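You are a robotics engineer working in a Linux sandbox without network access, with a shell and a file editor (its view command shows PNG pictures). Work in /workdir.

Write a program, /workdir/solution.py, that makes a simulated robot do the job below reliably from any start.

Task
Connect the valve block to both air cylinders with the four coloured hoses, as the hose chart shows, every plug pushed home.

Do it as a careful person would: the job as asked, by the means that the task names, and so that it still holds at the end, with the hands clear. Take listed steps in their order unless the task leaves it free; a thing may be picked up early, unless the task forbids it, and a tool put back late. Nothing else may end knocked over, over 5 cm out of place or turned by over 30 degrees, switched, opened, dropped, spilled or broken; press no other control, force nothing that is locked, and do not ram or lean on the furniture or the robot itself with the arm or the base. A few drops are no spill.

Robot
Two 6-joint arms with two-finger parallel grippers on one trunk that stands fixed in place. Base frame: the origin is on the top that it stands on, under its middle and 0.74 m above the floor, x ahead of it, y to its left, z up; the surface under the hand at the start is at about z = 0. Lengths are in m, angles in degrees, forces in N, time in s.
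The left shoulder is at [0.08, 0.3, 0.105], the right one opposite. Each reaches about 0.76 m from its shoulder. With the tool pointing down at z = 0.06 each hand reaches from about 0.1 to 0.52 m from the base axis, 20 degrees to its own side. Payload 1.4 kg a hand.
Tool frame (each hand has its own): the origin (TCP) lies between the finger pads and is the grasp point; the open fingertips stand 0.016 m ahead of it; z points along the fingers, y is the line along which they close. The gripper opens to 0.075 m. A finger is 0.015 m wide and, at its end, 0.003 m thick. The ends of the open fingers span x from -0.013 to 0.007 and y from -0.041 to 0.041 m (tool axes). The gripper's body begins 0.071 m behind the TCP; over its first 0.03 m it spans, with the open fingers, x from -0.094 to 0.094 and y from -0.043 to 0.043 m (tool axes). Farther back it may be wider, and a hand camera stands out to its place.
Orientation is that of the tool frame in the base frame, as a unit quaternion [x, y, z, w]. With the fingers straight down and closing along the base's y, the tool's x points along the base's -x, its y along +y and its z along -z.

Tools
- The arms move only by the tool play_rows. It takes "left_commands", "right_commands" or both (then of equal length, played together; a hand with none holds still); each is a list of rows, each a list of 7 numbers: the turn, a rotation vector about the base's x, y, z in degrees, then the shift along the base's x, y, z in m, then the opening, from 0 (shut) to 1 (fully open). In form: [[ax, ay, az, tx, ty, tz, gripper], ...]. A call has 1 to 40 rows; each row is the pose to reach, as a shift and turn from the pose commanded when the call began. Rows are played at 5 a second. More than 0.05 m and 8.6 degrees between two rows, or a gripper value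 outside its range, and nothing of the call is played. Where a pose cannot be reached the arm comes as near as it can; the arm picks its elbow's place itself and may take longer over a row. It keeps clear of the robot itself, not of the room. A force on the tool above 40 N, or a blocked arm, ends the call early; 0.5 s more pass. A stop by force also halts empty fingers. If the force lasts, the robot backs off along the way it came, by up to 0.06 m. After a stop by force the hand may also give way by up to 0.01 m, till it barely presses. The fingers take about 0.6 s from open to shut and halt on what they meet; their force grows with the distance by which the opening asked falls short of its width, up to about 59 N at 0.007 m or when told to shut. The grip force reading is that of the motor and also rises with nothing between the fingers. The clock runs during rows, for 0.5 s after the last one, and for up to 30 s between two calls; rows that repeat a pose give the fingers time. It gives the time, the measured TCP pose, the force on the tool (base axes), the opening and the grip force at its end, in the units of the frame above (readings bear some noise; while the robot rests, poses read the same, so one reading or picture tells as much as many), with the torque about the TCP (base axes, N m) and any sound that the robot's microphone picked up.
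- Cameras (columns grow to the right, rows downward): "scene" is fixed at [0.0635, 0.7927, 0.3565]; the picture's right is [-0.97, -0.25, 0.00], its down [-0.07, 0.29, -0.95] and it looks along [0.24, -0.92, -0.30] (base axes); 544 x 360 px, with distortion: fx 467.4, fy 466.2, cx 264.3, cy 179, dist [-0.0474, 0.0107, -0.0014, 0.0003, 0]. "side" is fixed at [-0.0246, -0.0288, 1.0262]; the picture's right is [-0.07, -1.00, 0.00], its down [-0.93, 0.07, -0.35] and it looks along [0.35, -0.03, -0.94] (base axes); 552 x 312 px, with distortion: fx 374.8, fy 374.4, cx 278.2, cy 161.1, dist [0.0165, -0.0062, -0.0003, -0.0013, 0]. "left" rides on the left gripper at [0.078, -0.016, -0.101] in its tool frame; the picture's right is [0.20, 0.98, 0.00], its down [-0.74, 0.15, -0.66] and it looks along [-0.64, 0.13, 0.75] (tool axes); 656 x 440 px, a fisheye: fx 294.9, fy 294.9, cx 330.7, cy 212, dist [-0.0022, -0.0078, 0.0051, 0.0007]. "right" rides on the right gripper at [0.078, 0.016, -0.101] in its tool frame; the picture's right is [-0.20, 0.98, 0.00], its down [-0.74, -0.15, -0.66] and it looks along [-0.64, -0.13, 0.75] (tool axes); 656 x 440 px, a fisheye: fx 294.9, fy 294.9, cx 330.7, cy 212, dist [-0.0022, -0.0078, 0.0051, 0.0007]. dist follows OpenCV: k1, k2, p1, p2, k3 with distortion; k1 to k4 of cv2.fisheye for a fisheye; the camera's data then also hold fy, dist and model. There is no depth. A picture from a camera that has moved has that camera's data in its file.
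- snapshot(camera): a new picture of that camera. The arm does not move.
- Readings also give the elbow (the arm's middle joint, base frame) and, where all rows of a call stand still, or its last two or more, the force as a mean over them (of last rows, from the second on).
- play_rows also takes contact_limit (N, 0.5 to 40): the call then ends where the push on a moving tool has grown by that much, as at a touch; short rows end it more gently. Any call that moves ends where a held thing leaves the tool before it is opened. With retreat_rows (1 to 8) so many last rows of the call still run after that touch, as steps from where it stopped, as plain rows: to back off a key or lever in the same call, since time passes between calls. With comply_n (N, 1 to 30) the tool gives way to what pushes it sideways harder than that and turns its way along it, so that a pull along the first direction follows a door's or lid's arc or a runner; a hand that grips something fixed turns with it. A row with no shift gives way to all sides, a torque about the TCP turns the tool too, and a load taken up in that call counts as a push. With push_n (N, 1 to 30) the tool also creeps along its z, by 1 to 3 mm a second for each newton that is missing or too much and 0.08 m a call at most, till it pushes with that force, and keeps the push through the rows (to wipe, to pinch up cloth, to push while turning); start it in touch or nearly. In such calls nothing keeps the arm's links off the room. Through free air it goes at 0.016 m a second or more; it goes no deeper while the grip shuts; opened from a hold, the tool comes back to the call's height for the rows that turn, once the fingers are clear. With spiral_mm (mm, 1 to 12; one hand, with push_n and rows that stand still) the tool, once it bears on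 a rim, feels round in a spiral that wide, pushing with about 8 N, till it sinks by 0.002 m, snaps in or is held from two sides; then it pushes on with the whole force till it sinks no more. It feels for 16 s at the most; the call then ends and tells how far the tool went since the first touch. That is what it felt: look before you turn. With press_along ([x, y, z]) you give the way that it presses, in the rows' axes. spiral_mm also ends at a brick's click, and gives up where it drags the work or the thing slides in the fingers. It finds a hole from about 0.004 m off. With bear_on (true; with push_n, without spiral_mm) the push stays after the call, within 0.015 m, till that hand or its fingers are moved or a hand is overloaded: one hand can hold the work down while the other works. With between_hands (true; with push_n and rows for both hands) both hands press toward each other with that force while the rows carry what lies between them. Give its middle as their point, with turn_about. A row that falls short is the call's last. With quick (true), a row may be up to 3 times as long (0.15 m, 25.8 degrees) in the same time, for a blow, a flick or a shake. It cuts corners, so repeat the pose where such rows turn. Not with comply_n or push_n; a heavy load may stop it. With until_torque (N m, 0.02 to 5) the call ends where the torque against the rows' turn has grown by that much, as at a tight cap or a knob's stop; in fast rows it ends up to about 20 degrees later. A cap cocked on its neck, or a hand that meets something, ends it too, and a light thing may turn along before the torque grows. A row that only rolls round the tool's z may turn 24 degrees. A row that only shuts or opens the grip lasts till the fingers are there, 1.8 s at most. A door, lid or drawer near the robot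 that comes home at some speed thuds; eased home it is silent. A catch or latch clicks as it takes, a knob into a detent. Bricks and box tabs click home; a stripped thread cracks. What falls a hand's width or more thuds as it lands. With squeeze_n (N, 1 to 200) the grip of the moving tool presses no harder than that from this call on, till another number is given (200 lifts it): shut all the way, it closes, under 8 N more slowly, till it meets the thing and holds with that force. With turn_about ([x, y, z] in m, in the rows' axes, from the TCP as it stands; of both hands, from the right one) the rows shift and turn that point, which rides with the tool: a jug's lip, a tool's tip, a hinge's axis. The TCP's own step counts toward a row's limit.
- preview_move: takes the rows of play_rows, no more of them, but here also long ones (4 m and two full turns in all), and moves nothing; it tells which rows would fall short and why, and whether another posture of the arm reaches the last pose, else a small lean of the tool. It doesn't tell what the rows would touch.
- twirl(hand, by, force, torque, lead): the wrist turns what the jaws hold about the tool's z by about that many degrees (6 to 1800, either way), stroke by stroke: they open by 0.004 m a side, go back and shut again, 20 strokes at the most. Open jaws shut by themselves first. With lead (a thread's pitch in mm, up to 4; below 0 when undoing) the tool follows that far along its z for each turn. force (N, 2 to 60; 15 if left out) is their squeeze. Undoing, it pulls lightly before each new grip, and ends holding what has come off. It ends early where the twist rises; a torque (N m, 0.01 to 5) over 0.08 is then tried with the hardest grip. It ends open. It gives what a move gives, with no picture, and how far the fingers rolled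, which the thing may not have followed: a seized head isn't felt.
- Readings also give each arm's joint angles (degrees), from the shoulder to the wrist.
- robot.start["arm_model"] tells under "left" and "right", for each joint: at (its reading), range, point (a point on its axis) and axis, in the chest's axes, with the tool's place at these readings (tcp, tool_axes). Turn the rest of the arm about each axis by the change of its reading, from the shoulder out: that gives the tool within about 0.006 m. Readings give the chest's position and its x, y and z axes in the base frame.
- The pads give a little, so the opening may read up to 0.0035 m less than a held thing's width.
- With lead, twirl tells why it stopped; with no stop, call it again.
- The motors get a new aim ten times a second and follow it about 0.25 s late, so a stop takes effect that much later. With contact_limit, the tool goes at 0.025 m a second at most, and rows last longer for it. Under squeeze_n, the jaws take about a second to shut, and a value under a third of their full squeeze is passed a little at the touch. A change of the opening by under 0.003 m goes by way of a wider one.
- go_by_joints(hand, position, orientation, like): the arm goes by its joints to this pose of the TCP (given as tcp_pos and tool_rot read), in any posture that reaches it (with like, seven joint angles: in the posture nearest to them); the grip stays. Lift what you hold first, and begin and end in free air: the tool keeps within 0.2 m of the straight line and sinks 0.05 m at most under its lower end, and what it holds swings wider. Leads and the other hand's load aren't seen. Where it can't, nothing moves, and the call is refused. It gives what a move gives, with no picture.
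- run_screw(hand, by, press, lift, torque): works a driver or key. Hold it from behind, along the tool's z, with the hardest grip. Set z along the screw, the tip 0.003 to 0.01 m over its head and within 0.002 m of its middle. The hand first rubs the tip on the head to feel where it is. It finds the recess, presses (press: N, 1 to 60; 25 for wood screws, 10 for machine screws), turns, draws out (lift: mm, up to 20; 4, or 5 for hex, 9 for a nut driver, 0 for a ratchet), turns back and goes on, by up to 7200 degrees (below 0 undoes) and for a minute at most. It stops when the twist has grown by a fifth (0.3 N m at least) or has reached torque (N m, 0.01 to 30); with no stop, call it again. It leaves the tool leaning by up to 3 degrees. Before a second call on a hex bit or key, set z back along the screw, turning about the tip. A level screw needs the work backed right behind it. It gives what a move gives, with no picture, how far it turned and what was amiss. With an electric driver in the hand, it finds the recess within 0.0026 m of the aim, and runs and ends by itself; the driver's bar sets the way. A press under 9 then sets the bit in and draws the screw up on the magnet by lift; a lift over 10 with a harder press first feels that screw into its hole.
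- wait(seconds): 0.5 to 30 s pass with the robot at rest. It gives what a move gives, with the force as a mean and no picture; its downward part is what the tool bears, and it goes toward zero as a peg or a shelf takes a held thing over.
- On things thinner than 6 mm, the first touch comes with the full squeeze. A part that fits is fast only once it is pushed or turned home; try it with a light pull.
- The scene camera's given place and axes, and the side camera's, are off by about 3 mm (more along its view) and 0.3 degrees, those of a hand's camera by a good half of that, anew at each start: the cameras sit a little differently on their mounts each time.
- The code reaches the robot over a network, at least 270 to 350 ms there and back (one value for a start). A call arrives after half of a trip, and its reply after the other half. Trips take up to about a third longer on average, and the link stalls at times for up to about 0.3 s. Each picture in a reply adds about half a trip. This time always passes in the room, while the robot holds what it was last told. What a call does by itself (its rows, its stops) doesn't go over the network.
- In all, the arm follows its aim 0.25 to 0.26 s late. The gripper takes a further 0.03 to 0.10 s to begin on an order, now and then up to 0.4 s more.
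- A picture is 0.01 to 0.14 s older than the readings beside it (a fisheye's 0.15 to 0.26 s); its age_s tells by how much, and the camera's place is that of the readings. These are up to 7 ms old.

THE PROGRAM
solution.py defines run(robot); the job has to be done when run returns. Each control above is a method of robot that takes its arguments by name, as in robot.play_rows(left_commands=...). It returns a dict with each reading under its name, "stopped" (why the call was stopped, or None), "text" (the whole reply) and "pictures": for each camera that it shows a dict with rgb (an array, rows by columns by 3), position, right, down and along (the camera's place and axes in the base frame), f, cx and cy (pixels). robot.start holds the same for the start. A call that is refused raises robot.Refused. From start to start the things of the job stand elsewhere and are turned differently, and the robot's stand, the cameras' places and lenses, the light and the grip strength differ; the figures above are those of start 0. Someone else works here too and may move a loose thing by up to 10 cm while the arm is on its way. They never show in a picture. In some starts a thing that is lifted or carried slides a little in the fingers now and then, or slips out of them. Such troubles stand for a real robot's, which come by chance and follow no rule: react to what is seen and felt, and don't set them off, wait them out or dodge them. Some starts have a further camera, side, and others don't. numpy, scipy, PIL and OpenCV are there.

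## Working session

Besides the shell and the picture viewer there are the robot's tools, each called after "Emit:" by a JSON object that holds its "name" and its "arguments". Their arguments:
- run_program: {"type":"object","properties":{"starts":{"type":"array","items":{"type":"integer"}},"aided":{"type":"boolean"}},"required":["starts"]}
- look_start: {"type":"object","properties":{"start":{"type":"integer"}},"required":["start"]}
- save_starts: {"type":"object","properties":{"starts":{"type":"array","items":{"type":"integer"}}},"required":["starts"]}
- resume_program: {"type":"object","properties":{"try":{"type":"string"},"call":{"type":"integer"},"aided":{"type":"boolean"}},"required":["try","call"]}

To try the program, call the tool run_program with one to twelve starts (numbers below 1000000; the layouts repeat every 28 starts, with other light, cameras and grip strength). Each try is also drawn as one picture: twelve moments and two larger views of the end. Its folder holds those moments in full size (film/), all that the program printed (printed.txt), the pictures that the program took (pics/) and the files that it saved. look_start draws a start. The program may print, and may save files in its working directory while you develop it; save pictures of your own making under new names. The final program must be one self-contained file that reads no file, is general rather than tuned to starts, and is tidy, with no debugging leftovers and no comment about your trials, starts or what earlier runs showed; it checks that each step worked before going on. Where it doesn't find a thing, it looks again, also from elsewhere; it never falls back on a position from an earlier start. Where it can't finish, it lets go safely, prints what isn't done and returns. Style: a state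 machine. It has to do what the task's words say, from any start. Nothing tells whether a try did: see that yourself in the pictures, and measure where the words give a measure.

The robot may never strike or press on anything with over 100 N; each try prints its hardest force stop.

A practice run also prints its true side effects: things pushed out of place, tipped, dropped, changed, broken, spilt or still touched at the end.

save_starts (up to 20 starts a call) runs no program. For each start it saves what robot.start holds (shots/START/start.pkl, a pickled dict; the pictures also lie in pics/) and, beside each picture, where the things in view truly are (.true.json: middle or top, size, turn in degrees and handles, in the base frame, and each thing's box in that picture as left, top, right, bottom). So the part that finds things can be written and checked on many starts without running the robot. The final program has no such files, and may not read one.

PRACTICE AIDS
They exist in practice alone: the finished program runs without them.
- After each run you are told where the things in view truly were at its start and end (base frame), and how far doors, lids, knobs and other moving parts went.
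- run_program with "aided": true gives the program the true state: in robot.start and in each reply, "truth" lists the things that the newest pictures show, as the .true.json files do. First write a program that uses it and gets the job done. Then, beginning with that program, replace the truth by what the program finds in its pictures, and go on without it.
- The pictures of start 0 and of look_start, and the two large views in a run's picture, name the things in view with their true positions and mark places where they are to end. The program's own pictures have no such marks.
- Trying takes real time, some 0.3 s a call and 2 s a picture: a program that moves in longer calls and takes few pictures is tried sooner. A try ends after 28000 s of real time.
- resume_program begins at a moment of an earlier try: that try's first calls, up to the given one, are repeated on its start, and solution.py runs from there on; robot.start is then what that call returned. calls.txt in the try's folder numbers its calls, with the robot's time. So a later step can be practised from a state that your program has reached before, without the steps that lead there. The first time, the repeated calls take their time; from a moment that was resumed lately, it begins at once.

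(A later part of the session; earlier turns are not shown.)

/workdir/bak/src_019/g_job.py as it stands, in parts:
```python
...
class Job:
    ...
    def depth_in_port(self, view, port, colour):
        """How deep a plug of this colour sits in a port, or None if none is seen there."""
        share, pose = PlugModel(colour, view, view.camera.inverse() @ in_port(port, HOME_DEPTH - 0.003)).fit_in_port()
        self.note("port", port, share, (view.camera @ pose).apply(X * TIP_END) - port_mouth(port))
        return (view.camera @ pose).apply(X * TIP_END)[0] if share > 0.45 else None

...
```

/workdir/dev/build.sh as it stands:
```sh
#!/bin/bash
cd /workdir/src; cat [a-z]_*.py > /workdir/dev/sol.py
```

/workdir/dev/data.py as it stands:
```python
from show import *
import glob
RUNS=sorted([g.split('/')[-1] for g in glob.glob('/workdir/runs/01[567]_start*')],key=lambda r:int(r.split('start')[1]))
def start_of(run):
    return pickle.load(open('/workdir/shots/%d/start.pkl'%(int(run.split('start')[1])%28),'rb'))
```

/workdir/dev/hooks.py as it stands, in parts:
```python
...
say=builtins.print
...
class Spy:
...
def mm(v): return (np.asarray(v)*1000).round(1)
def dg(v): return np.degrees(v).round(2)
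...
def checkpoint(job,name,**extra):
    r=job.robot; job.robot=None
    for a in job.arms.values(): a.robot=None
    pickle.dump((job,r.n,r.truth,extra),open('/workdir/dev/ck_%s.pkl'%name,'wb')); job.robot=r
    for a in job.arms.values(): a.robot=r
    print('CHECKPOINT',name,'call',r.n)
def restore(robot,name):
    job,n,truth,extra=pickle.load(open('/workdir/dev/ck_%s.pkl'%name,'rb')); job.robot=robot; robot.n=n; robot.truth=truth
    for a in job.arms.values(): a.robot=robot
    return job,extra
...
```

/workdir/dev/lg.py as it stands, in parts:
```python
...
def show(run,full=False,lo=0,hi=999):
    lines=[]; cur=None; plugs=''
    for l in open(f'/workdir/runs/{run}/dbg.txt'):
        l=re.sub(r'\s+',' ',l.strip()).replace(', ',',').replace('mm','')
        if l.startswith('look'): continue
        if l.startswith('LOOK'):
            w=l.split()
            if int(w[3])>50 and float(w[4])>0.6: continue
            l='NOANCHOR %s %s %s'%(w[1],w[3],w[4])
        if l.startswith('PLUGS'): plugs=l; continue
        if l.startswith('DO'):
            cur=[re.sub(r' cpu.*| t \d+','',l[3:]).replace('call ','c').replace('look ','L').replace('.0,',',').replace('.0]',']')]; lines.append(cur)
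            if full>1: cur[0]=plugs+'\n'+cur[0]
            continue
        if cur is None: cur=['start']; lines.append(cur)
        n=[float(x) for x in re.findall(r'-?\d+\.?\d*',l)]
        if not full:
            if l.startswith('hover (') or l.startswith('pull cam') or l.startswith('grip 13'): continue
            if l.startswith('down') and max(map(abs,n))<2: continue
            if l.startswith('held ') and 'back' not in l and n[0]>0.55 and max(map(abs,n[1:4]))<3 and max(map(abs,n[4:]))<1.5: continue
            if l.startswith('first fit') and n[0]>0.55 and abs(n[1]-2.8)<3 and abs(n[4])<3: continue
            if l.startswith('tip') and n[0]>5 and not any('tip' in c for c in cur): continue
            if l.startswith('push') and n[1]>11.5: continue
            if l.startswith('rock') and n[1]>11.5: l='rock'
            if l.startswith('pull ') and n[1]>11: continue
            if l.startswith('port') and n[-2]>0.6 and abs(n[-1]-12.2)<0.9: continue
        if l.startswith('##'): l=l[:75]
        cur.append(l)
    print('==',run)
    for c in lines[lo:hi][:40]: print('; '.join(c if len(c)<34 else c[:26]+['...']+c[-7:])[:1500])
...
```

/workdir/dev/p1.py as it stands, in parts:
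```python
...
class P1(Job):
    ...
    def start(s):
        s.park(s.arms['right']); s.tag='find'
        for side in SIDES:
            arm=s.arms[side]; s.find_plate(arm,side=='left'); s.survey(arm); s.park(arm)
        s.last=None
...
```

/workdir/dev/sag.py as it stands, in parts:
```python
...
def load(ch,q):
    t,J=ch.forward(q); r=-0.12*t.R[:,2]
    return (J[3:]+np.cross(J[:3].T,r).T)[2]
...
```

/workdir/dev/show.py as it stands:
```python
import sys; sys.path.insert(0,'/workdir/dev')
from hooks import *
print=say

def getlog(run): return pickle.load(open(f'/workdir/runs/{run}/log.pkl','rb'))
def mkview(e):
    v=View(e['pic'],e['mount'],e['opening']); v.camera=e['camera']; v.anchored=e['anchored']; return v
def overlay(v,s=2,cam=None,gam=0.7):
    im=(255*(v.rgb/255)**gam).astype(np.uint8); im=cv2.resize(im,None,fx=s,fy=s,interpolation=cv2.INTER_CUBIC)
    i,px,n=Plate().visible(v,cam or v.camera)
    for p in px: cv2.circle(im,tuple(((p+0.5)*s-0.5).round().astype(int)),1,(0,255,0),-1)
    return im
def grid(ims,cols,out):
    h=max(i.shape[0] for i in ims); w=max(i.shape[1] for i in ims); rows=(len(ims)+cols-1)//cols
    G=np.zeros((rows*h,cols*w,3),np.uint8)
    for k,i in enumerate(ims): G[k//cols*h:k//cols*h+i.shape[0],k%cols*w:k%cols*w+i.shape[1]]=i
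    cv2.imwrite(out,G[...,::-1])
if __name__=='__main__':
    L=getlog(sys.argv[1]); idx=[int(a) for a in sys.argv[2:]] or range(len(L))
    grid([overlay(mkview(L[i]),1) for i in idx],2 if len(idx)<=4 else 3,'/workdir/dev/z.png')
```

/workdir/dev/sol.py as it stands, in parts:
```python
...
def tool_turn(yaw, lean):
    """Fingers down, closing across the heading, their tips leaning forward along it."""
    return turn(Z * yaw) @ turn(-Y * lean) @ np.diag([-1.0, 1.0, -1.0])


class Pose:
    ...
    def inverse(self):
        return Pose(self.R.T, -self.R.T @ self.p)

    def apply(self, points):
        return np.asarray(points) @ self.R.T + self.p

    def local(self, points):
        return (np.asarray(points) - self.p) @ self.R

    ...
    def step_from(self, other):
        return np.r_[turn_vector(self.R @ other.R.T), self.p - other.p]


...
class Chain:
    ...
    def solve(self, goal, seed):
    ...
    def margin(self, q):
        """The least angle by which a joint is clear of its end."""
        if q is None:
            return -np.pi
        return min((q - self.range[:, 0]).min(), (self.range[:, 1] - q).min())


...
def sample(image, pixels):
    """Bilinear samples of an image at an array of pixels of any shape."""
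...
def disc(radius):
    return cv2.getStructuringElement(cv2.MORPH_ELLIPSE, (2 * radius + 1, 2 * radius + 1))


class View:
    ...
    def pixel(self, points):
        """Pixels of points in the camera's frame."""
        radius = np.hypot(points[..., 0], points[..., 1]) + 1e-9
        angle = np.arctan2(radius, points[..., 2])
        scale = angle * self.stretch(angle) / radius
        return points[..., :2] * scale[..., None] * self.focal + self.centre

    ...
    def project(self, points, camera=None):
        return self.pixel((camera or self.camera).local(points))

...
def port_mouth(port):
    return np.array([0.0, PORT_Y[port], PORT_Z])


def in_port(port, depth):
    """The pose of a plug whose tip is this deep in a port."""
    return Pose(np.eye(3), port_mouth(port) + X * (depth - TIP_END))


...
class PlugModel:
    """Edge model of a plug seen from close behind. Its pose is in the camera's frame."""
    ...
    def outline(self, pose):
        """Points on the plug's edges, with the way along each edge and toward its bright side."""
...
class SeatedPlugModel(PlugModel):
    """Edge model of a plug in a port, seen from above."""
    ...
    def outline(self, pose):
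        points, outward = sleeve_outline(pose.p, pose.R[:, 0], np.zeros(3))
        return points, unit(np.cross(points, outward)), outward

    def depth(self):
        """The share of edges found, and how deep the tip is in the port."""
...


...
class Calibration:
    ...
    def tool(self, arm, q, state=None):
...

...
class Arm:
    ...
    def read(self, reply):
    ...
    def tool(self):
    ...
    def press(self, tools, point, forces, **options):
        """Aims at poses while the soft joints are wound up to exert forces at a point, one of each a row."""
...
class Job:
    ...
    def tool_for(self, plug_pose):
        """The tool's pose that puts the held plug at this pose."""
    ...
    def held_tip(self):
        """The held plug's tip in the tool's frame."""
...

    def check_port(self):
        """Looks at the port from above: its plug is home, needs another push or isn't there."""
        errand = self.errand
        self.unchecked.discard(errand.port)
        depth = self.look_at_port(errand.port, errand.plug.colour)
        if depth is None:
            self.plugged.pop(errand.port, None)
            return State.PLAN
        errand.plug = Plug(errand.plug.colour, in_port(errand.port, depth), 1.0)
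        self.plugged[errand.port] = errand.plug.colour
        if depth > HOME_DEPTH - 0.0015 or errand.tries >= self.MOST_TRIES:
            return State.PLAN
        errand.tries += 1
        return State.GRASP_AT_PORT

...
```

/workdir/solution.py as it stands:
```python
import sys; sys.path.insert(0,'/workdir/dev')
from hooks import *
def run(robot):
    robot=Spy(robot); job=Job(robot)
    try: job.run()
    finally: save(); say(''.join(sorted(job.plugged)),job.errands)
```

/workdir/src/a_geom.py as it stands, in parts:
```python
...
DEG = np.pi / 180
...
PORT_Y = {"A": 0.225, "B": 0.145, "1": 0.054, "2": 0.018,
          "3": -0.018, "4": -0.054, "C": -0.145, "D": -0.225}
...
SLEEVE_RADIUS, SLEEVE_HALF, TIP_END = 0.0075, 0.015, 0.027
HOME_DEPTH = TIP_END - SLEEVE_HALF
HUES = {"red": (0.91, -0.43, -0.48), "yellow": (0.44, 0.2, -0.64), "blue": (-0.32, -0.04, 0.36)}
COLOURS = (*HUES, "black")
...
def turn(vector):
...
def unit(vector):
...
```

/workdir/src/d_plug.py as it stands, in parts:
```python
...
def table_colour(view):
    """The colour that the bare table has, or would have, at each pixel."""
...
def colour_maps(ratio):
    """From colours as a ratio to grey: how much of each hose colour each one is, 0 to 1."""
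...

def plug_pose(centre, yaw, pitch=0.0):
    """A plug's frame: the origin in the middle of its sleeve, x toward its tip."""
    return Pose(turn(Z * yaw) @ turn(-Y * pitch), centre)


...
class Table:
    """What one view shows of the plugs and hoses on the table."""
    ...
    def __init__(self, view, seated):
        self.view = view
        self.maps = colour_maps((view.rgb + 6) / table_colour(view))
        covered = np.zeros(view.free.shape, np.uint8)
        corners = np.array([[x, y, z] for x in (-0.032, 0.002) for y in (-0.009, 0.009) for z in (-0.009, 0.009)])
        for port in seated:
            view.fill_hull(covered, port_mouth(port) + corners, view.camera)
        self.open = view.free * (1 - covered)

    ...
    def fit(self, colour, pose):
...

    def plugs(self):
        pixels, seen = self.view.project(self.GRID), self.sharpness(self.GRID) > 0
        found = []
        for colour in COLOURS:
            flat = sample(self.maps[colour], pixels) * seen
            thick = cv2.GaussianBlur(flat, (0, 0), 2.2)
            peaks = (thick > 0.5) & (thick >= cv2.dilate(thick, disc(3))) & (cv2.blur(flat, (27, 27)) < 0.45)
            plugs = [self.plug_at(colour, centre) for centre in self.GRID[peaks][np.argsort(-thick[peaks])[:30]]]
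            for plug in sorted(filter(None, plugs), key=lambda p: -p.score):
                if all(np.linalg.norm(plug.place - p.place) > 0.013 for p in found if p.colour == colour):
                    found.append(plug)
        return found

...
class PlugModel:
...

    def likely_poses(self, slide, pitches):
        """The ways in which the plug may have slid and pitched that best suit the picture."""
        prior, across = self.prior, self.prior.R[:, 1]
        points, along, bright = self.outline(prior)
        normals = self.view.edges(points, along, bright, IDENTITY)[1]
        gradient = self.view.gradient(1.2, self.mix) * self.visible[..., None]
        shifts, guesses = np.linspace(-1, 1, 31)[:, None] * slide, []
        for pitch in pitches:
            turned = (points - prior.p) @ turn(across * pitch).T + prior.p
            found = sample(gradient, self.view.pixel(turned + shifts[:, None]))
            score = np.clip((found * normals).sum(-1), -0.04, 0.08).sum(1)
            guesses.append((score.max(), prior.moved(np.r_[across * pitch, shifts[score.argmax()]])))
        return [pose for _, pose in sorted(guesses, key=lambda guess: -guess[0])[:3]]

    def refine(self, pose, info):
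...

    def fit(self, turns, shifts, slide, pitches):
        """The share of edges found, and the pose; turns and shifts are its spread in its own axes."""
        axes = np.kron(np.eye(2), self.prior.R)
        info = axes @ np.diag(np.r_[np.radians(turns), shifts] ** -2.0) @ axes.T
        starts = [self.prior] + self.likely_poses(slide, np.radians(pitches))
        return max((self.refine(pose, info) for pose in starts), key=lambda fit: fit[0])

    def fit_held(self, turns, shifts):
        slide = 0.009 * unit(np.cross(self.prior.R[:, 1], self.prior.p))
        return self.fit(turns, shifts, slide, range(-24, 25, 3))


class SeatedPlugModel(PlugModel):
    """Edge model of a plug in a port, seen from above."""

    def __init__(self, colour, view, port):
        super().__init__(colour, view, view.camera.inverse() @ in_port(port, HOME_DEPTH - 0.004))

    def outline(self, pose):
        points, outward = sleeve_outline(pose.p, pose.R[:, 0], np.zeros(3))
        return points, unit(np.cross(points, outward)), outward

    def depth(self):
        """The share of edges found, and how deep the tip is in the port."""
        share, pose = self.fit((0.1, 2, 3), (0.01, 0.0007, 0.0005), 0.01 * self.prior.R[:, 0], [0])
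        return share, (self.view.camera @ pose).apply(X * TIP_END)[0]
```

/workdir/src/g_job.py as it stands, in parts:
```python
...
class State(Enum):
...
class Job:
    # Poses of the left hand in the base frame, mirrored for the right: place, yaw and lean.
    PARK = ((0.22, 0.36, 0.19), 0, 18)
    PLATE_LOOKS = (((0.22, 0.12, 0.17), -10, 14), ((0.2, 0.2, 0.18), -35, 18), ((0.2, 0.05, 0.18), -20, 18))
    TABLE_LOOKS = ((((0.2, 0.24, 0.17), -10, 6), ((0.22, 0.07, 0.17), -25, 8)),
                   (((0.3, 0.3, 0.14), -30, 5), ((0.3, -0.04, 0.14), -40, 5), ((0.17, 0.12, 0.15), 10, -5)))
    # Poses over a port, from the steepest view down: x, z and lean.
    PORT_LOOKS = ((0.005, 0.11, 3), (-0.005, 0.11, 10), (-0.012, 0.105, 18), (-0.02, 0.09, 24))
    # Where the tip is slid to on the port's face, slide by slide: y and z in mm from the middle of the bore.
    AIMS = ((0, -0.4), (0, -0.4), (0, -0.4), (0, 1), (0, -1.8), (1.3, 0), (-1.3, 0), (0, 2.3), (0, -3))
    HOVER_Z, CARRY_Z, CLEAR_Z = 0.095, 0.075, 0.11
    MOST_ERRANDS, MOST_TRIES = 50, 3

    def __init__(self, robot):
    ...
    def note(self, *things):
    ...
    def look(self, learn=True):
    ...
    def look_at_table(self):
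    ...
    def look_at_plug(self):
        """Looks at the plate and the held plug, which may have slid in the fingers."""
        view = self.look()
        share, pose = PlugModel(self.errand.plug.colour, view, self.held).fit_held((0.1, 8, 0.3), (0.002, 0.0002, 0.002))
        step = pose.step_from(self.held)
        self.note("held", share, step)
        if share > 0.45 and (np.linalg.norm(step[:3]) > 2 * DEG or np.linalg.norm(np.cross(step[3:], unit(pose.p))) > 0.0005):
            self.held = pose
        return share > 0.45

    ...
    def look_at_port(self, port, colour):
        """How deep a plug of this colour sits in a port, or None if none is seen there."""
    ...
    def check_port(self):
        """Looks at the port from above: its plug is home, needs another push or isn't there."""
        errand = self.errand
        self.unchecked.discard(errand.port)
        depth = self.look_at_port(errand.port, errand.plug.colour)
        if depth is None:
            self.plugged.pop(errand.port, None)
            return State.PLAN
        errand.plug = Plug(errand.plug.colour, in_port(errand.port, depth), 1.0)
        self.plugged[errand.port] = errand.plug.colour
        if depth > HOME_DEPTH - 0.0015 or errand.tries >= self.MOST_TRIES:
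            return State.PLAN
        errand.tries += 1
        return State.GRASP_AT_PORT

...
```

```bash
cd /workdir && grep -n "##" runs/022_start0/dbg.txt | head -3 | cut -c1-300; grep -n -m1 -B12 "EXC plan" runs/022_start0/dbg.txt | cut -c1-150; grep -h -E "^ *(push|rock|pull)" runs/022_start*/dbg.txt | tr -s ' \n' ' ' | sed 's/mm//g; s/push/\n/g' | cut -c1-120; cd dev; python3 - <<'E'
from show import *
from top import top
L=getlog('022_start3')
ims=[]
for i in (85,86,88,134):
    v=mkview(L[i]); ims.append(overlay(v,1)[:330,100:560]); 
grid(ims,2,'z.png')
E
```

```text
164-   push 16.6mm 13.4mm True 0.09 18.44
165-  LOOK 76 l 101 0.69 [-0.4 -0.1  0.1] [4.1 0.7 0.3]
166-   pull 8.8mm 13.0mm
167-    look 77 l 162 0.77 [-0.1 -0.1  0. ] [ 0.2 -0.5  0.3]
168-   port B 0.46 13.0mm
169-    look 78 l 151 0.77 [ 0.   0.1 -0.1] [ 0.   0.2 -0.4]
170-   port B 0.38 13.2mm
171-    look 79 l 166 0.8 [ 0.1 -0.1  0. ] [-0.   0.2  0.1]
172-    look 80 l 113 0.85 [ 0.1  0.  -0.1] [ 0.2 -0.1 -0.5]
173-    look 81 r 143 0.86 [-0.1  0.   0. ] [-0.  -0.1 -0.1]
174-    look 82 r 111 0.97 [ 0.  -0.1 -0. ] [0.  0.2 0.1]
175-    look 83 r 125 0.83 [0.2 0.1 0. ] [-0.4  0.3  0.1]
176:  EXC plan OutOfReach
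 
 16.4 12.4 True 0.10 18.41 rock 16.4 12.4 False pull 8.5 12.4 
 16.9 13.2 True 0.11 16.54 pull 9.6 13.1 
 17.9 13.3 True 0.10 17.11 pull 9.9 13.2 
 16.3 12.7 True 0.10 17.49 pull 9.1 12.2 
 16.9 12.4 False 0.09 16.15 rock 17.2 12.6 False pull 7.3 12.1 
 16.6 13.4 True 0.09 18.44 pull 8.8 13.0 
 17.4 13.4 True 0.10 16.13 pull 9.9 13.4 
 17.5 13.2 True 0.09 14.96 pull 9.6 13.1 
 17.4 13.6 True 0.10 14.20 pull 9.9 13.2 
 18.0 13.8 True 0.09 15.64 pull 9.2 13.7 
 18.5 14.8 True 0.10 17.50 pull 10.3 14.5 
 17.2 13.1 False 0.09 17.43 pull 8.2 12.9 
 18.1 13.1 True 0.09 18.44 pull 9.3 12.9 
 17.8 12.9 True 0.10 15.28 pull 10.5 12.7 
```

View /workdir/dev/z.png

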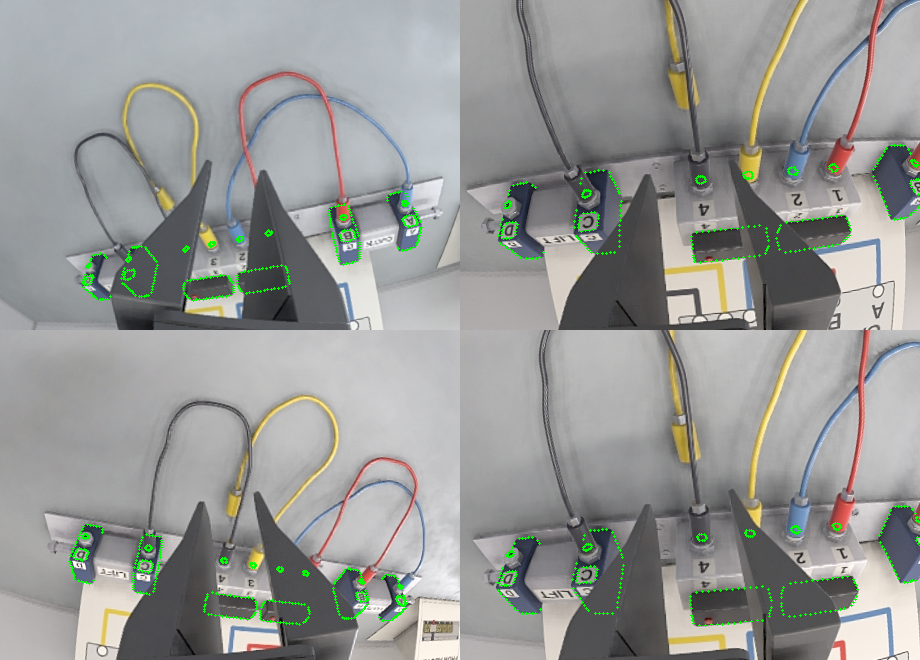

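```bash
cd /workdir/dev; cat > pv.py <<'E'
from show import *
def portviews(runs):
    for run in runs:
        L=getlog(run); P=[l.split() for l in open(f'/workdir/runs/{run}/dbg.txt') if l.strip().startswith('port ')]
        for e,p in zip([e for e in L if e['tag']=='check_port'],P): yield run,e,p[1]
def zoom(e,port,txt='',s=3):
    v=mkview(e); m=SeatedPlugModel(e['colour'],v,port); share,d=m.depth(); pose=v.camera.inverse()@in_port(port,d)
    c=v.project(in_port(port,0.012).p); x,y=int(c[0])-25,max(0,int(c[1])-38)
    im=cv2.resize((255*(v.rgb/255)**0.7).astype(np.uint8)[y:y+76,x:x+50],None,fx=s,fy=s,interpolation=cv2.INTER_CUBIC)
    for p in v.pixel(m.outline(pose)[0]): cv2.circle(im,tuple((((p-[x,y])+0.5)*s-0.5).round().astype(int)),1,(0,255,0),-1)
    cv2.putText(im,'%s %.2f %.1f'%(port,share,d*1e3),(2,12),0,0.45,(255,0,255),1); return im
if __name__=='__main__':
    grid([zoom(e,p) for r,e,p in portviews(sys.argv[1:])][:24],8,'z.png')
E
python3 pv.py 022_start0 022_start3; python3 - <<'E'
from data import *
import types
job=Job(types.SimpleNamespace(start=pickle.load(open('../shots/0/start.pkl','rb')))); a=job.arms['left']
for place,yaw,lean in (Job.PARK,*Job.PLATE_LOOKS,*Job.TABLE_LOOKS[0],*Job.TABLE_LOOKS[1]):
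    q=a.chain.solve(Pose(tool_turn(yaw*DEG,lean*DEG),place),a.chain.home); print(place,yaw,lean,None if q is None else (dg(q).round(0),dg(a.chain.margin(q))))
E
```

```text
(0.22, 0.36, 0.19) 0 18 (array([-22., -26., 109.,  80.,  83., -21.]), np.float64(7.68))
(0.22, 0.12, 0.17) -10 14 (array([ 48.,  -9., 101.,  76.,  99.,  37.]), np.float64(11.83))
(0.2, 0.2, 0.18) -35 18 (array([ 36., -27., 112.,  77.,  90.,   1.]), np.float64(10.93))
(0.2, 0.05, 0.18) -20 18 (array([ 62.,  -1.,  92.,  75., 102.,  41.]), np.float64(12.84))
(0.2, 0.24, 0.17) -10 6 (array([ 21., -21., 110.,  85.,  91.,  11.]), np.float64(3.47))
(0.22, 0.07, 0.17) -25 8 (array([53.,  5., 89., 80., 94., 28.]), np.float64(8.35))
(0.3, 0.3, 0.14) -30 5 (array([  3.,  -3., 103.,  75.,  88., -27.]), np.float64(12.96))
(0.3, -0.04, 0.14) -40 5 (array([54., 43., 41., 91., 91., 14.]), np.float64(-3.29))
(0.17, 0.12, 0.15) 10 -5 (array([ 45.,  -6., 106.,  83.,  86.,  55.]), np.float64(4.78))
```

View /workdir/dev/z.png

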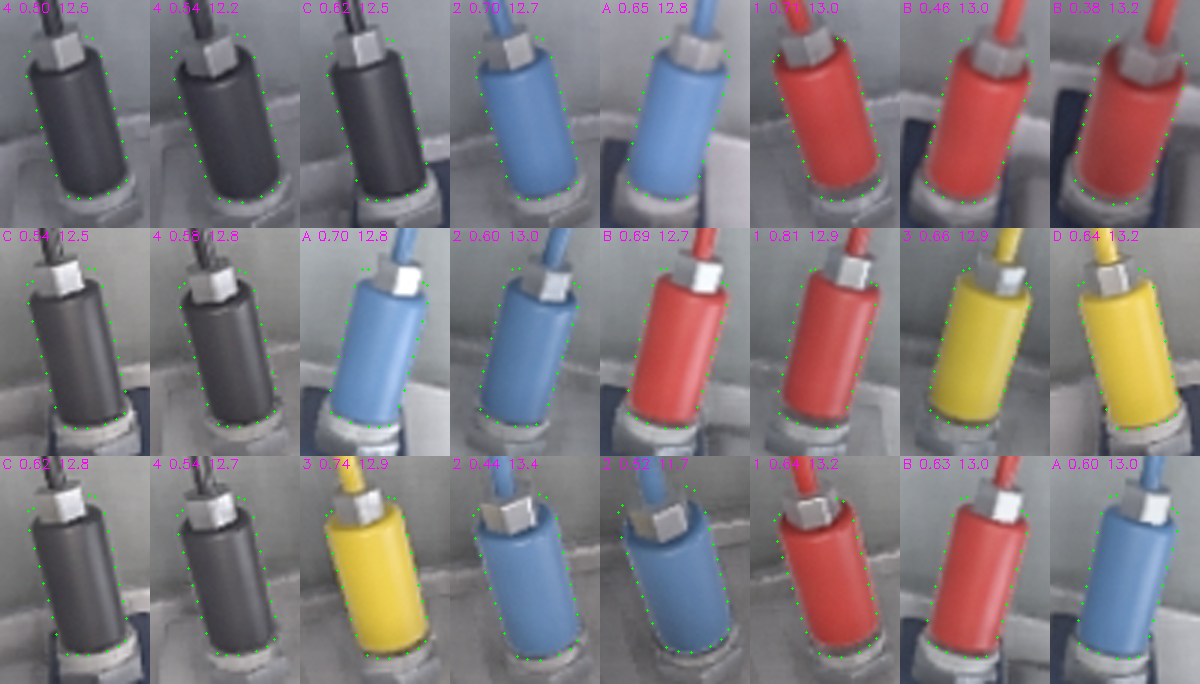

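```bash
cd /workdir; python3 - <<'E'
import re
s=open('src/d_plug.py').read()
s=s[:s.index('\n\nclass SeatedPlugModel')]
s=s.replace('''        self.maps = colour_maps((view.rgb + 6) / table_colour(view))
''','''        maps = colour_maps((view.rgb + 6) / table_colour(view))
        self.maps = {colour: bridged(maps, colour) for colour in COLOURS}
''')
s=s.replace('''def plug_pose(centre''','''def bridged(maps, colour):
    """A colour's map, filled in where a hose of another colour crosses in front."""
    others = np.max([maps[other] for other in COLOURS if other != colour], 0) > 0.3
    closed = cv2.morphologyEx(maps[colour], cv2.MORPH_CLOSE, disc(7))
    return np.where(cv2.dilate(np.uint8(others), disc(2)) > 0, closed, maps[colour])


def plug_pose(centre''')
s=s.replace('''    def plugs(self):
''','''    def depth_in_port(self, colour, port):
        """How deep a plug of this colour sits in a port, by its sleeve's front rim, or None if there is none."""
        step, mouth = 0.0002, port_mouth(port)
        up = unit((self.view.camera.p - mouth) * [0, 1, 1])
        ring = np.array([turn(X * angle * DEG) @ up for angle in (-36, -18, 0, 18, 36)]) * SLEEVE_RADIUS
        xs = np.arange(-0.04, 0.006, step)
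        amount = sample(self.maps[colour], self.view.project(mouth + ring + xs[:, None, None] * X)).mean(1)
        rims = range(110, len(xs) - 12)
        k = max(rims, key=lambda k: amount[k - 12:k].mean() - amount[k:k + 12].mean() + 0.3 * amount[k - 110:k].mean())
        self.stats = amount[k - 110:k].mean(), amount[k - 12:k].mean() - amount[k:k + 12].mean()
        return xs[k] + HOME_DEPTH if amount[k - 110:k].mean() > 0.45 else None

    def plugs(self):
''')
s=s.replace('''    def fit(self, turns, shifts, slide, pitches):
        """The share of edges found, and the pose; turns and shifts are its spread in its own axes."""
        axes = np.kron(np.eye(2), self.prior.R)
        info = axes @ np.diag(np.r_[np.radians(turns), shifts] ** -2.0) @ axes.T
        starts = [self.prior] + self.likely_poses(slide, np.radians(pitches))
        return max((self.refine(pose, info) for pose in starts), key=lambda fit: fit[0])

    def fit_held(self, turns, shifts):
        slide = 0.009 * unit(np.cross(self.prior.R[:, 1], self.prior.p))
        return self.fit(turns, shifts, slide, range(-24, 25, 3))
''','''    def fit(self, turns, shifts):
        """The share of edges found, and the pose; turns and shifts are its spread in its own axes."""
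        axes = np.kron(np.eye(2), self.prior.R)
        info = axes @ np.diag(np.r_[np.radians(turns), shifts] ** -2.0) @ axes.T
        return max((self.refine(pose, info) for pose in [self.prior] + self.likely_poses()), key=lambda fit: fit[0])
''').replace('def likely_poses(self, slide, pitches):','def likely_poses(self):').replace('''np.linspace(-1, 1, 31)[:, None] * slide, []
        for pitch in pitches:''','''np.linspace(-0.009, 0.009, 31)[:, None] * unit(np.cross(across, prior.p)), []
        for pitch in np.arange(-24, 25, 3) * DEG:''')
open('src/d_plug.py','w').write(s)
s=open('src/a_geom.py').read().replace('HOME_DEPTH = TIP_END - SLEEVE_HALF','HOME_DEPTH = 0.013'); open('src/a_geom.py','w').write(s)
s=open('src/g_job.py').read().replace('.fit_held(','.fit(')
open('src/g_job.py','w').write(s)
E
bash dev/build.sh; cd dev; head -30 t5.py; python3 - <<'E'
from pv import *
o=[]
for r,e,p in portviews(['022_start0','022_start3']):
    T=Table(mkview(e),{}); d=T.depth_in_port(e['colour'],p); o.append('%s %s %.2f %.2f'%(p,d and mm(d),*T.stats))
print('; '.join(o)); o=[]
for r,e,p in list(portviews(['022_start0','022_start3']))[::2]:
    T=Table(mkview(e),{})
    for q in PORT_Y:
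        if q!=p and q not in e['plugged'] and abs(PORT_Y[q]-PORT_Y[p])<0.1:
            for c in COLOURS: T.depth_in_port(c,q); o.append(round(float(T.stats[0]),2))
print('empty',sorted(o)[-6:])
L=getlog('022_start3')
for i in (85,86,89,134): print([pl(p) for p in Table(mkview(L[i]),L[i]['plugged']).plugs()])
E
```

```text
from trk import *
from mont import mont
import time,glob
np.set_printoptions(suppress=True,linewidth=200)
M=build(DIM)
def find_plate(v):
    g=v.grad[2.0]*v.free[...,None]; res=[]
    xs=np.arange(.34,.62,.006); ys=np.arange(-.25,.25,.004)
    O=np.stack(np.meshgrid(xs,ys,[0.],indexing='ij'),-1).reshape(-1,3).astype(np.float32)
    for yaw in np.radians(np.arange(-60,60.1,2)):
        Q=rot([0,0,yaw]); R=Q.T@v.R; p=Q.T@(v.p-[.46,0,0])
        i,u,n=samples(v,M,R,p,False); k=np.flatnonzero(M['kind'][i]==0)[::5]
        X=((O-v.p)@v.R).astype(np.float32)[:,None]+(M['P'][i[k]]@R).astype(np.float32)
        sc=np.clip((look(g,v.pix(X))*n[k]).sum(-1),-.03,.08).sum(1)
        j=sc.argmax(); res.append((sc[j],yaw,O[j]))
    res.sort(key=lambda r:-r[0]); c=[]
    for sc,yaw,o in res[:6]:
        Q=rot([0,0,yaw]); r=locate(v,M,Q.T@v.R,Q.T@(v.p-o),5,.06,.03); c.append((r,yaw,o,sc))
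    return c
o=[]
for d in sorted(glob.glob('../runs/005_*')):
    V=load(d.split('/')[-1]); v=V[1]; ready(v); t=time.time()
    c=find_plate(v); r,yaw,O,sc=max(c,key=lambda c:c[0][2]*c[0][3])
    print(d,np.degrees(yaw).round(),O.round(3),[(round(x[3],1),int(x[0][2]),round(x[0][3],2)) for x in c].__repr__().replace('np.float64',''),round(time.time()-t,1))
    o.append(draw(v,M,r[0],r[1],1)[:330])
mont(o,'z.png',3,0.9)
4 13.4 0.82 0.79; 4 13.0 0.91 0.77; C 13.4 0.85 0.88; 2 13.2 0.98 0.76; A 13.4 0.97 0.65; 1 10.4 0.98 0.62; B 12.8 0.98 0.62; B 11.8 0.94 0.48; C 13.6 0.68 0.77; 4 13.8 0.74 0.79; A 13.4 0.89 0.67; 2 13.4 0.95 0.70; B 12.8 0.89 0.63; 1 11.6 0.90 0.61; 3 12.8 0.94 0.60; D 13.8 0.93 0.72; C 13.6 0.66 0.71; 4 13.4 0.65 0.71; 3 13.2 0.92 0.59; 2 13.4 0.96 0.64; 2 13.0 0.97 0.54; 1 11.4 0.95 0.58; B 13.0 0.88 0.63; A 13.8 0.90 0.67
empty [0.09, 0.09, 0.13, 0.14, 0.14, 0.17]
[]
['yel(-64,-58,7|0.64)']
['yel(-64,-57,7|0.71)']
['yel(-67,-58,6|0.80)']
```

```bash
cd /workdir/dev; python3 - <<'E'
from show import *
ims=[]
for run in ('022_start0','022_start3'):
    L=getlog(run)
    for i,e in enumerate(L):
        if e['tag']=='push_home' and L[i-1]['tag']!='push_home':
            out=[]
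            for j in (i-1,i):
                v=mkview(L[j]); P=v.camera@L[j]['held']; s,h=PlugModel(e['colour'],v,L[j]['held']).fit((0.1,8,1),(0.002,0.0003,0.002)); Q=v.camera@h
                out.append('yaw %.1f pitch %.1f | refit %.2f yaw %.1f pitch %.1f x %.1f'%(np.degrees(P.R[1,0]),np.degrees(P.R[2,0]),s,np.degrees(Q.R[1,0]),np.degrees(Q.R[2,0]),Q.apply(X*TIP_END)[0]*1e3))
            port=min(PORT_Y,key=lambda p:abs(PORT_Y[p]-P.p[1])); print(run[-1],i,e['side'][0],port,out[1],'  (7N:',out[0][:22],')')
            if port in '14' :
              for j in (i-2,i):
                v=mkview(L[j]); c=v.pixel(e['held'].p); x,y=int(c[0])-40,int(c[1])-65
                im=cv2.resize((255*(v.rgb/255)**0.7).astype(np.uint8)[y:y+110,x:x+75],None,fx=4,fy=4,interpolation=cv2.INTER_CUBIC)
                for p in v.pixel(PlugModel('blue',v,e['held']).outline(e['held'])[0]): cv2.circle(im,tuple((((p-[x,y])+0.5)*4-0.5).round().astype(int)),1,(0,255,0),-1)
                ims.append(im)
grid(ims,4,'z.png')
E
```

```text
0 10 r 4 yaw 0.4 pitch 0.2 | refit 0.93 yaw 0.8 pitch 4.5 x 13.1   (7N: yaw -0.1 pitch 0.8 | r )
0 23 r C yaw 0.2 pitch -0.2 | refit 0.85 yaw 0.3 pitch 3.9 x 13.9   (7N: yaw -0.1 pitch 0.3 | r )
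0 32 r 2 yaw 0.1 pitch 0.4 | refit 0.89 yaw 0.2 pitch 4.5 x 14.1   (7N: yaw -0.2 pitch 1.1 | r )
0 43 l A yaw -0.0 pitch 0.2 | refit 0.81 yaw -0.1 pitch 4.4 x 13.9   (7N: yaw 0.7 pitch 0.7 | re )
0 57 r 1 yaw 0.2 pitch 0.5 | refit 0.96 yaw 0.6 pitch 7.3 x 12.5   (7N: yaw -0.1 pitch 1.3 | r )
0 75 l B yaw -0.0 pitch 0.0 | refit 0.89 yaw -0.2 pitch 4.7 x 14.7   (7N: yaw 0.2 pitch 0.4 | re )
3 10 r C yaw 0.2 pitch -0.5 | refit 0.84 yaw 0.4 pitch -1.8 x 13.4   (7N: yaw -0.0 pitch 0.3 | r )
3 21 r 4 yaw 0.2 pitch 0.4 | refit 0.96 yaw 0.2 pitch 4.4 x 14.1   (7N: yaw -0.4 pitch 0.8 | r )
3 30 l A yaw -0.1 pitch 0.2 | refit 0.81 yaw -0.2 pitch 4.1 x 14.4   (7N: yaw 0.4 pitch 0.8 | re )
3 42 l 2 yaw 0.1 pitch 0.5 | refit 0.88 yaw 0.0 pitch 4.3 x 14.3   (7N: yaw 0.2 pitch 1.2 | re )
3 56 l B yaw 0.1 pitch -0.1 | refit 0.89 yaw -0.0 pitch -1.3 x 14.4   (7N: yaw 0.4 pitch 0.4 | re )
3 67 l 1 yaw -0.2 pitch 0.6 | refit 0.93 yaw -0.7 pitch 5.6 x 12.9   (7N: yaw -0.0 pitch 0.9 | r )
3 81 l 3 yaw -0.3 pitch 0.6 | refit 0.77 yaw -0.3 pitch 6.4 x 14.0   (7N: yaw 0.4 pitch 1.4 | re )
3 145 r D yaw -0.4 pitch 0.7 | refit 0.69 yaw -0.0 pitch 3.2 x 12.7   (7N: yaw -0.7 pitch 1.1 | r )
```

View /workdir/dev/z.png

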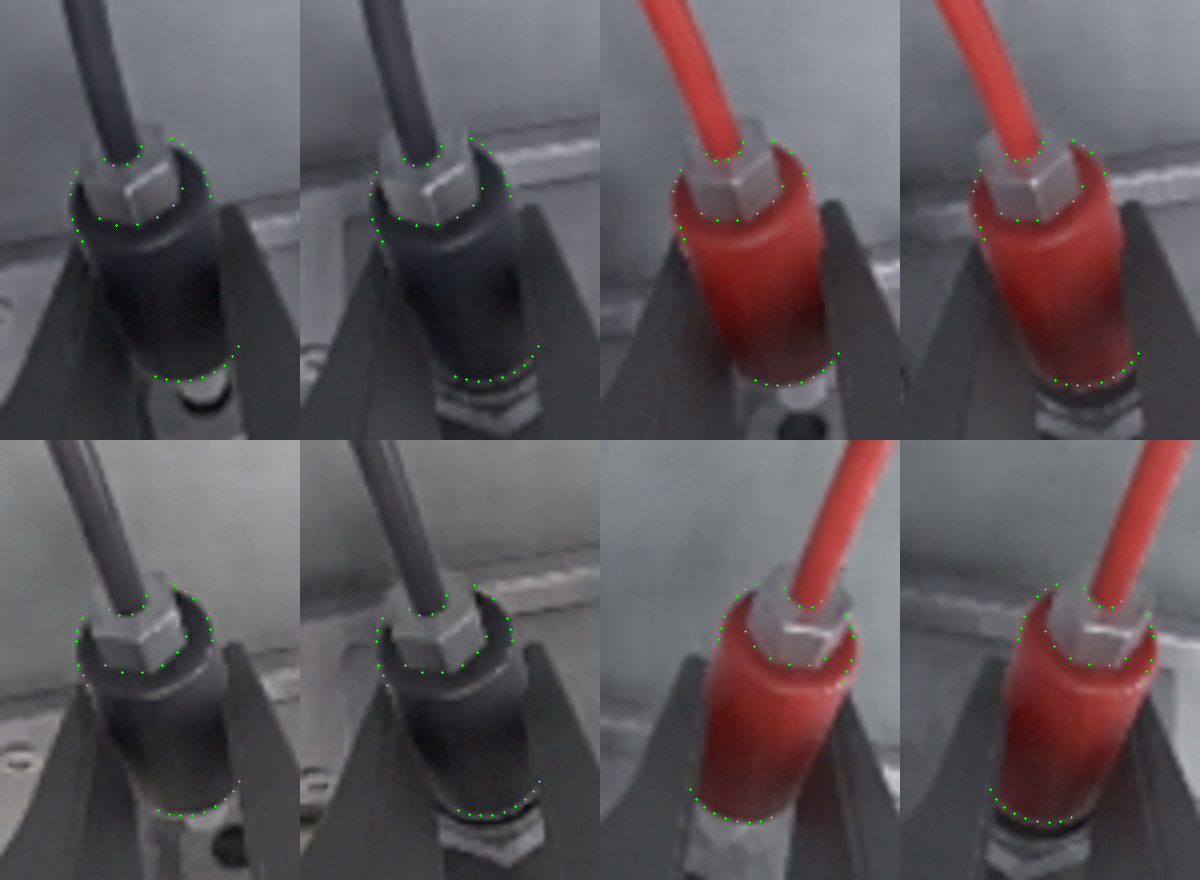

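```bash
cd /workdir/dev; python3 - <<'E'
from show import *
first=True
for run in ('022_start0','022_start3'):
    L=getlog(run); out={}
    for i,e in enumerate(L):
        if e['tag'] in('enter','push_home','check_port') and i<150:
            P=e['camera']@e['held'] if e['held'] else P
            port=min(PORT_Y,key=lambda p:abs(PORT_Y[p]-P.p[1]))
            if e['tag']=='check_port' and L[i-1]['tag']=='check_port': continue
            T=[t for t in e['truth'] if t['name']==e['colour']+' hose plug']
            if not T: continue
            t=min(T,key=lambda t:np.linalg.norm(e['plate'].local(np.array(t['centre']))-P.p))
            if first: print(t); first=False
            out.setdefault(port,[]).append('%s %s %s'%(e['tag'][0],mm(t['centre']).tolist(),(t['yaw'],t['tilt'])))
    for p in '4B1': print(run[-1],p,' '.join(out[p]).replace(', ',','))
E
```

```text
{'name': 'black hose plug', 'centre': [0.442, -0.144, 0.035], 'size': [0.015, 0.015, 0.042], 'yaw': -90.0, 'tilt': 93, 'foot_top_z': [0.027, 0.044]}
0 4 e [442.0,-144.0,35.0] (-90.0,93) p [448.0,-144.0,36.0] (-89.0,92) p [448.0,-144.0,35.0] (-90.0,92) p [448.0,-144.0,36.0] (-90.0,91) c [448.0,-144.0,36.0] (-90.0,91)
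0 B e [434.0,53.0,36.0] (-91.0,91) e [443.0,55.0,35.0] (-90.0,92) p [447.0,55.0,36.0] (-90.0,91) p [447.0,55.0,36.0] (-90.0,91) c [447.0,55.0,36.0] (-90.0,91)
0 1 e [442.0,-36.0,35.0] (-90.0,92) p [445.0,-36.0,36.0] (-90.0,91) p [446.0,-36.0,36.0] (-90.0,91) p [445.0,-36.0,36.0] (-90.0,90) c [445.0,-36.0,36.0] (-90.0,90)
3 4 e [392.0,-44.0,35.0] (-90.0,92) p [398.0,-44.0,36.0] (-90.0,91) p [398.0,-44.0,36.0] (-90.0,91) c [398.0,-44.0,36.0] (-90.0,91)
3 B e [391.0,155.0,36.0] (-89.0,91) p [397.0,155.0,36.0] (-90.0,91) p [397.0,155.0,36.0] (-90.0,91) c [397.0,155.0,36.0] (-90.0,91)
3 1 e [389.0,64.0,36.0] (-90.0,91) p [396.0,64.0,36.0] (-90.0,90) p [396.0,64.0,36.0] (-90.0,90) c [396.0,64.0,36.0] (-91.0,90)
```

```bash
cd /workdir; python3 - <<'E'
import re
s=open('src/g_job.py').read()
s=s.replace('''            view = self.look()
            share, depth = SeatedPlugModel(colour, view, port).depth()
            self.note("port", port, share, depth)
            if view.anchored and share > 0.5:
                return depth
''','''            table = self.look_at_table()
            depth = table.depth_in_port(colour, port)
            self.note("port", port, table.stats[0], depth)
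            if table.view.anchored and depth is not None:
                return depth
''').replace('''        depth = self.look_at_port(errand.port, errand.plug.colour)
        if depth is None:
            self.plugged.pop(errand.port, None)
''','''        self.plugged[errand.port] = errand.plug.colour
        depth = self.look_at_port(errand.port, errand.plug.colour)
        if depth is None:
            del self.plugged[errand.port]
''').replace('''1.0)
        self.plugged[errand.port] = errand.plug.colour
''','''1.0)
''').replace('((0.3, -0.04, 0.14), -40, 5)','((0.28, 0.0, 0.13), -35, 12)').replace('((0.2, 0.24, 0.17), -10, 6)','((0.2, 0.24, 0.17), -10, 7)')
open('src/g_job.py','w').write(s)
E
bash dev/build.sh; cat > dev/x2.py <<'E'
from hooks import *
class XJob(Job):
    def push_home(s):
        checkpoint(s,'push0'); return State.FINISH
    def finish(s): pass
def run(robot):
    robot=Spy(robot); job=XJob(robot); job.run()
E
printf "import sys; sys.path.insert(0,'/workdir/dev')\nfrom x2 import run\n" > solution.py; cd dev; python3 - <<'E'
from show import *
for run in ('019_start2','019_start1','019_start3'):
    L=getlog(run); e=L[-1] if run[-1]!='2' else L[48]
    print(run,[(t['name'][:3],mm(t['centre'][:2]).tolist()) for t in e['truth'] if 'plug' in t['name'] and t['centre'][2]>0.03])
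    print([l.strip() for l in open(f'../runs/{run}/dbg.txt') if l.strip().startswith('push')])
E
```

```text
019_start2 [('blu', [398.0, 235.0]), ('blu', [398.0, 28.0]), ('bla', [398.0, -44.0]), ('bla', [398.0, -135.0])]
['push 14 17.8mm True', 'push 14 16.6mm True', 'push 14 18.1mm True', 'push 14 16.8mm True']
019_start1 [('yel', [398.0, -8.0]), ('yel', [398.0, -215.0]), ('blu', [397.0, 235.0]), ('blu', [398.0, 28.0]), ('bla', [398.0, -44.0]), ('bla', [398.0, -135.0]), ('red', [398.0, 155.0]), ('red', [398.0, 64.0])]
['push 14 17.1mm True', 'push 14 17.0mm True', 'push 14 18.1mm True', 'push 14 17.0mm True', 'push 14 18.5mm True', 'push 14 18.3mm True', 'push 14 18.9mm True', 'push 14 18.0mm True']
019_start3 [('yel', [398.0, -8.0]), ('yel', [398.0, -215.0]), ('blu', [397.0, 235.0]), ('blu', [397.0, 28.0]), ('bla', [398.0, -44.0]), ('bla', [397.0, -135.0]), ('red', [398.0, 155.0]), ('red', [398.0, 64.0])]
['push 14 16.9mm True', 'push 14 18.3mm True', 'push 14 18.4mm True', 'push 14 18.2mm True', 'push 14 18.1mm True', 'push 14 18.8mm True', 'push 14 18.0mm True', 'push 14 18.5mm True']
```

Emit:
{"name": "run_program", "arguments": {"starts": [0], "aided": true}}

```text
start 0: the program ran to its end; ended at 84 s after 35 calls; force stops 0; side effects: air black hose a is still touched; picture: runs/023_start0/film.png
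truly, at the start (base frame, m): yellow air hose middle [0.218, 0.183, 0.003]; yellow hose plug middle [0.329, 0.164, 0.008], turned -121.0 degrees; yellow hose plug middle [0.288, 0.095, 0.008], turned -121.0 degrees; blue air hose middle [0.285, -0.012, 0.003]; blue hose plug middle [0.398, -0.003, 0.008], turned -106.0 degrees; blue hose plug middle [0.376, -0.08, 0.008], turned -106.0 degrees; black air hose middle [0.304, -0.148, 0.003]; black hose plug middle [0.414, -0.12, 0.008], turned -97.0 degrees; black hose plug middle [0.405, -0.199, 0.008], turned -97.0 degrees; red air hose middle [0.191, -0.303, 0.003]; red hose plug middle [0.281, -0.235, 0.008], turned -74.0 degrees; red hose plug middle [0.303, -0.312, 0.008], turned -74.0 degrees; small yellow cylinder middle [0.36, 0.285, 0.035], turned -83.0 degrees; small yellow cylinder middle [0.435, 0.375, 0.035], turned -88.0 degrees; small yellow cylinder middle [0.34, 0.375, 0.035], turned -93.0 degrees; small yellow cylinder middle [0.265, 0.285, 0.035], turned -96.0 degrees
truly, at the end (base frame, m): yellow air hose middle [0.218, 0.183, 0.003]; yellow hose plug middle [0.329, 0.164, 0.008], turned -121.0 degrees; yellow hose plug middle [0.288, 0.095, 0.008], turned -121.0 degrees; blue air hose middle [0.285, -0.012, 0.003]; blue hose plug middle [0.398, -0.003, 0.008], turned -106.0 degrees; blue hose plug middle [0.376, -0.08, 0.008], turned -106.0 degrees; black air hose middle [0.321, -0.16, 0.011]; black hose plug middle [0.442, -0.144, 0.035], turned -90.0 degrees; black hose plug middle [0.405, -0.201, 0.008], turned -89.0 degrees; red air hose middle [0.191, -0.303, 0.003]; red hose plug middle [0.281, -0.235, 0.008], turned -74.0 degrees; red hose plug middle [0.303, -0.312, 0.008],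 turned -74.0 degrees; small yellow cylinder middle [0.245, 0.375, 0.035], turned -86.0 degrees; small yellow cylinder middle [0.265, 0.285, 0.035], turned -96.0 degrees; hose chart middle [0.631, -0.183, 0.133], turned -91.0 degrees; small yellow cylinder middle [0.34, 0.375, 0.035], turned -93.0 degrees
```

```bash
cd /workdir; tail -2 runs/023_start0/dbg.txt
```

```text
   tip [6.4, 0.0, -0.5]
CHECKPOINT push0 call 35
```

```bash
cd /workdir; cat > dev/x3.py <<'E'
from hooks import *
def run(robot):
    robot=Spy(robot); s,_=restore(robot,'push0'); arm=s.arm; port=s.errand.port; tip=s.held_tip()
    home=s.tool_for(in_port(port,HOME_DEPTH))
    def rep(tag):
        d=arm.command.step_from(arm.read_tool); r=arm.reply
        say(tag,'x',mm(arm.tool.apply(tip)-port_mouth(port)),'lead',dg(np.linalg.norm(d[:3])),mm(np.linalg.norm(d[3:])),'F',arm.force.round(1),r['stopped'] and r['stopped'][:200],'snap' in r['text'],'w',mm(arm.opening))
    arm.press([home]*6,tip,np.outer([8,10,12,14,14,14],X)); rep(14)
    for f in (16,18,20,22,24,26):
        arm.press([home]*4,tip,np.outer([f-1,f,f,f],X)); rep(f)
        if arm.stopped: break
    v=s.look(learn=False); P=v.camera@s.held; say(mm(P.apply(X*TIP_END)-port_mouth(port)),dg(P.R[1:,0]))
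    say([k for k in arm.reply], arm.reply['text'][-500:])
E
printf "import sys; sys.path.insert(0,'/workdir/dev')\nfrom x3 import run\n" > solution.py
```

```text
(no output)
```

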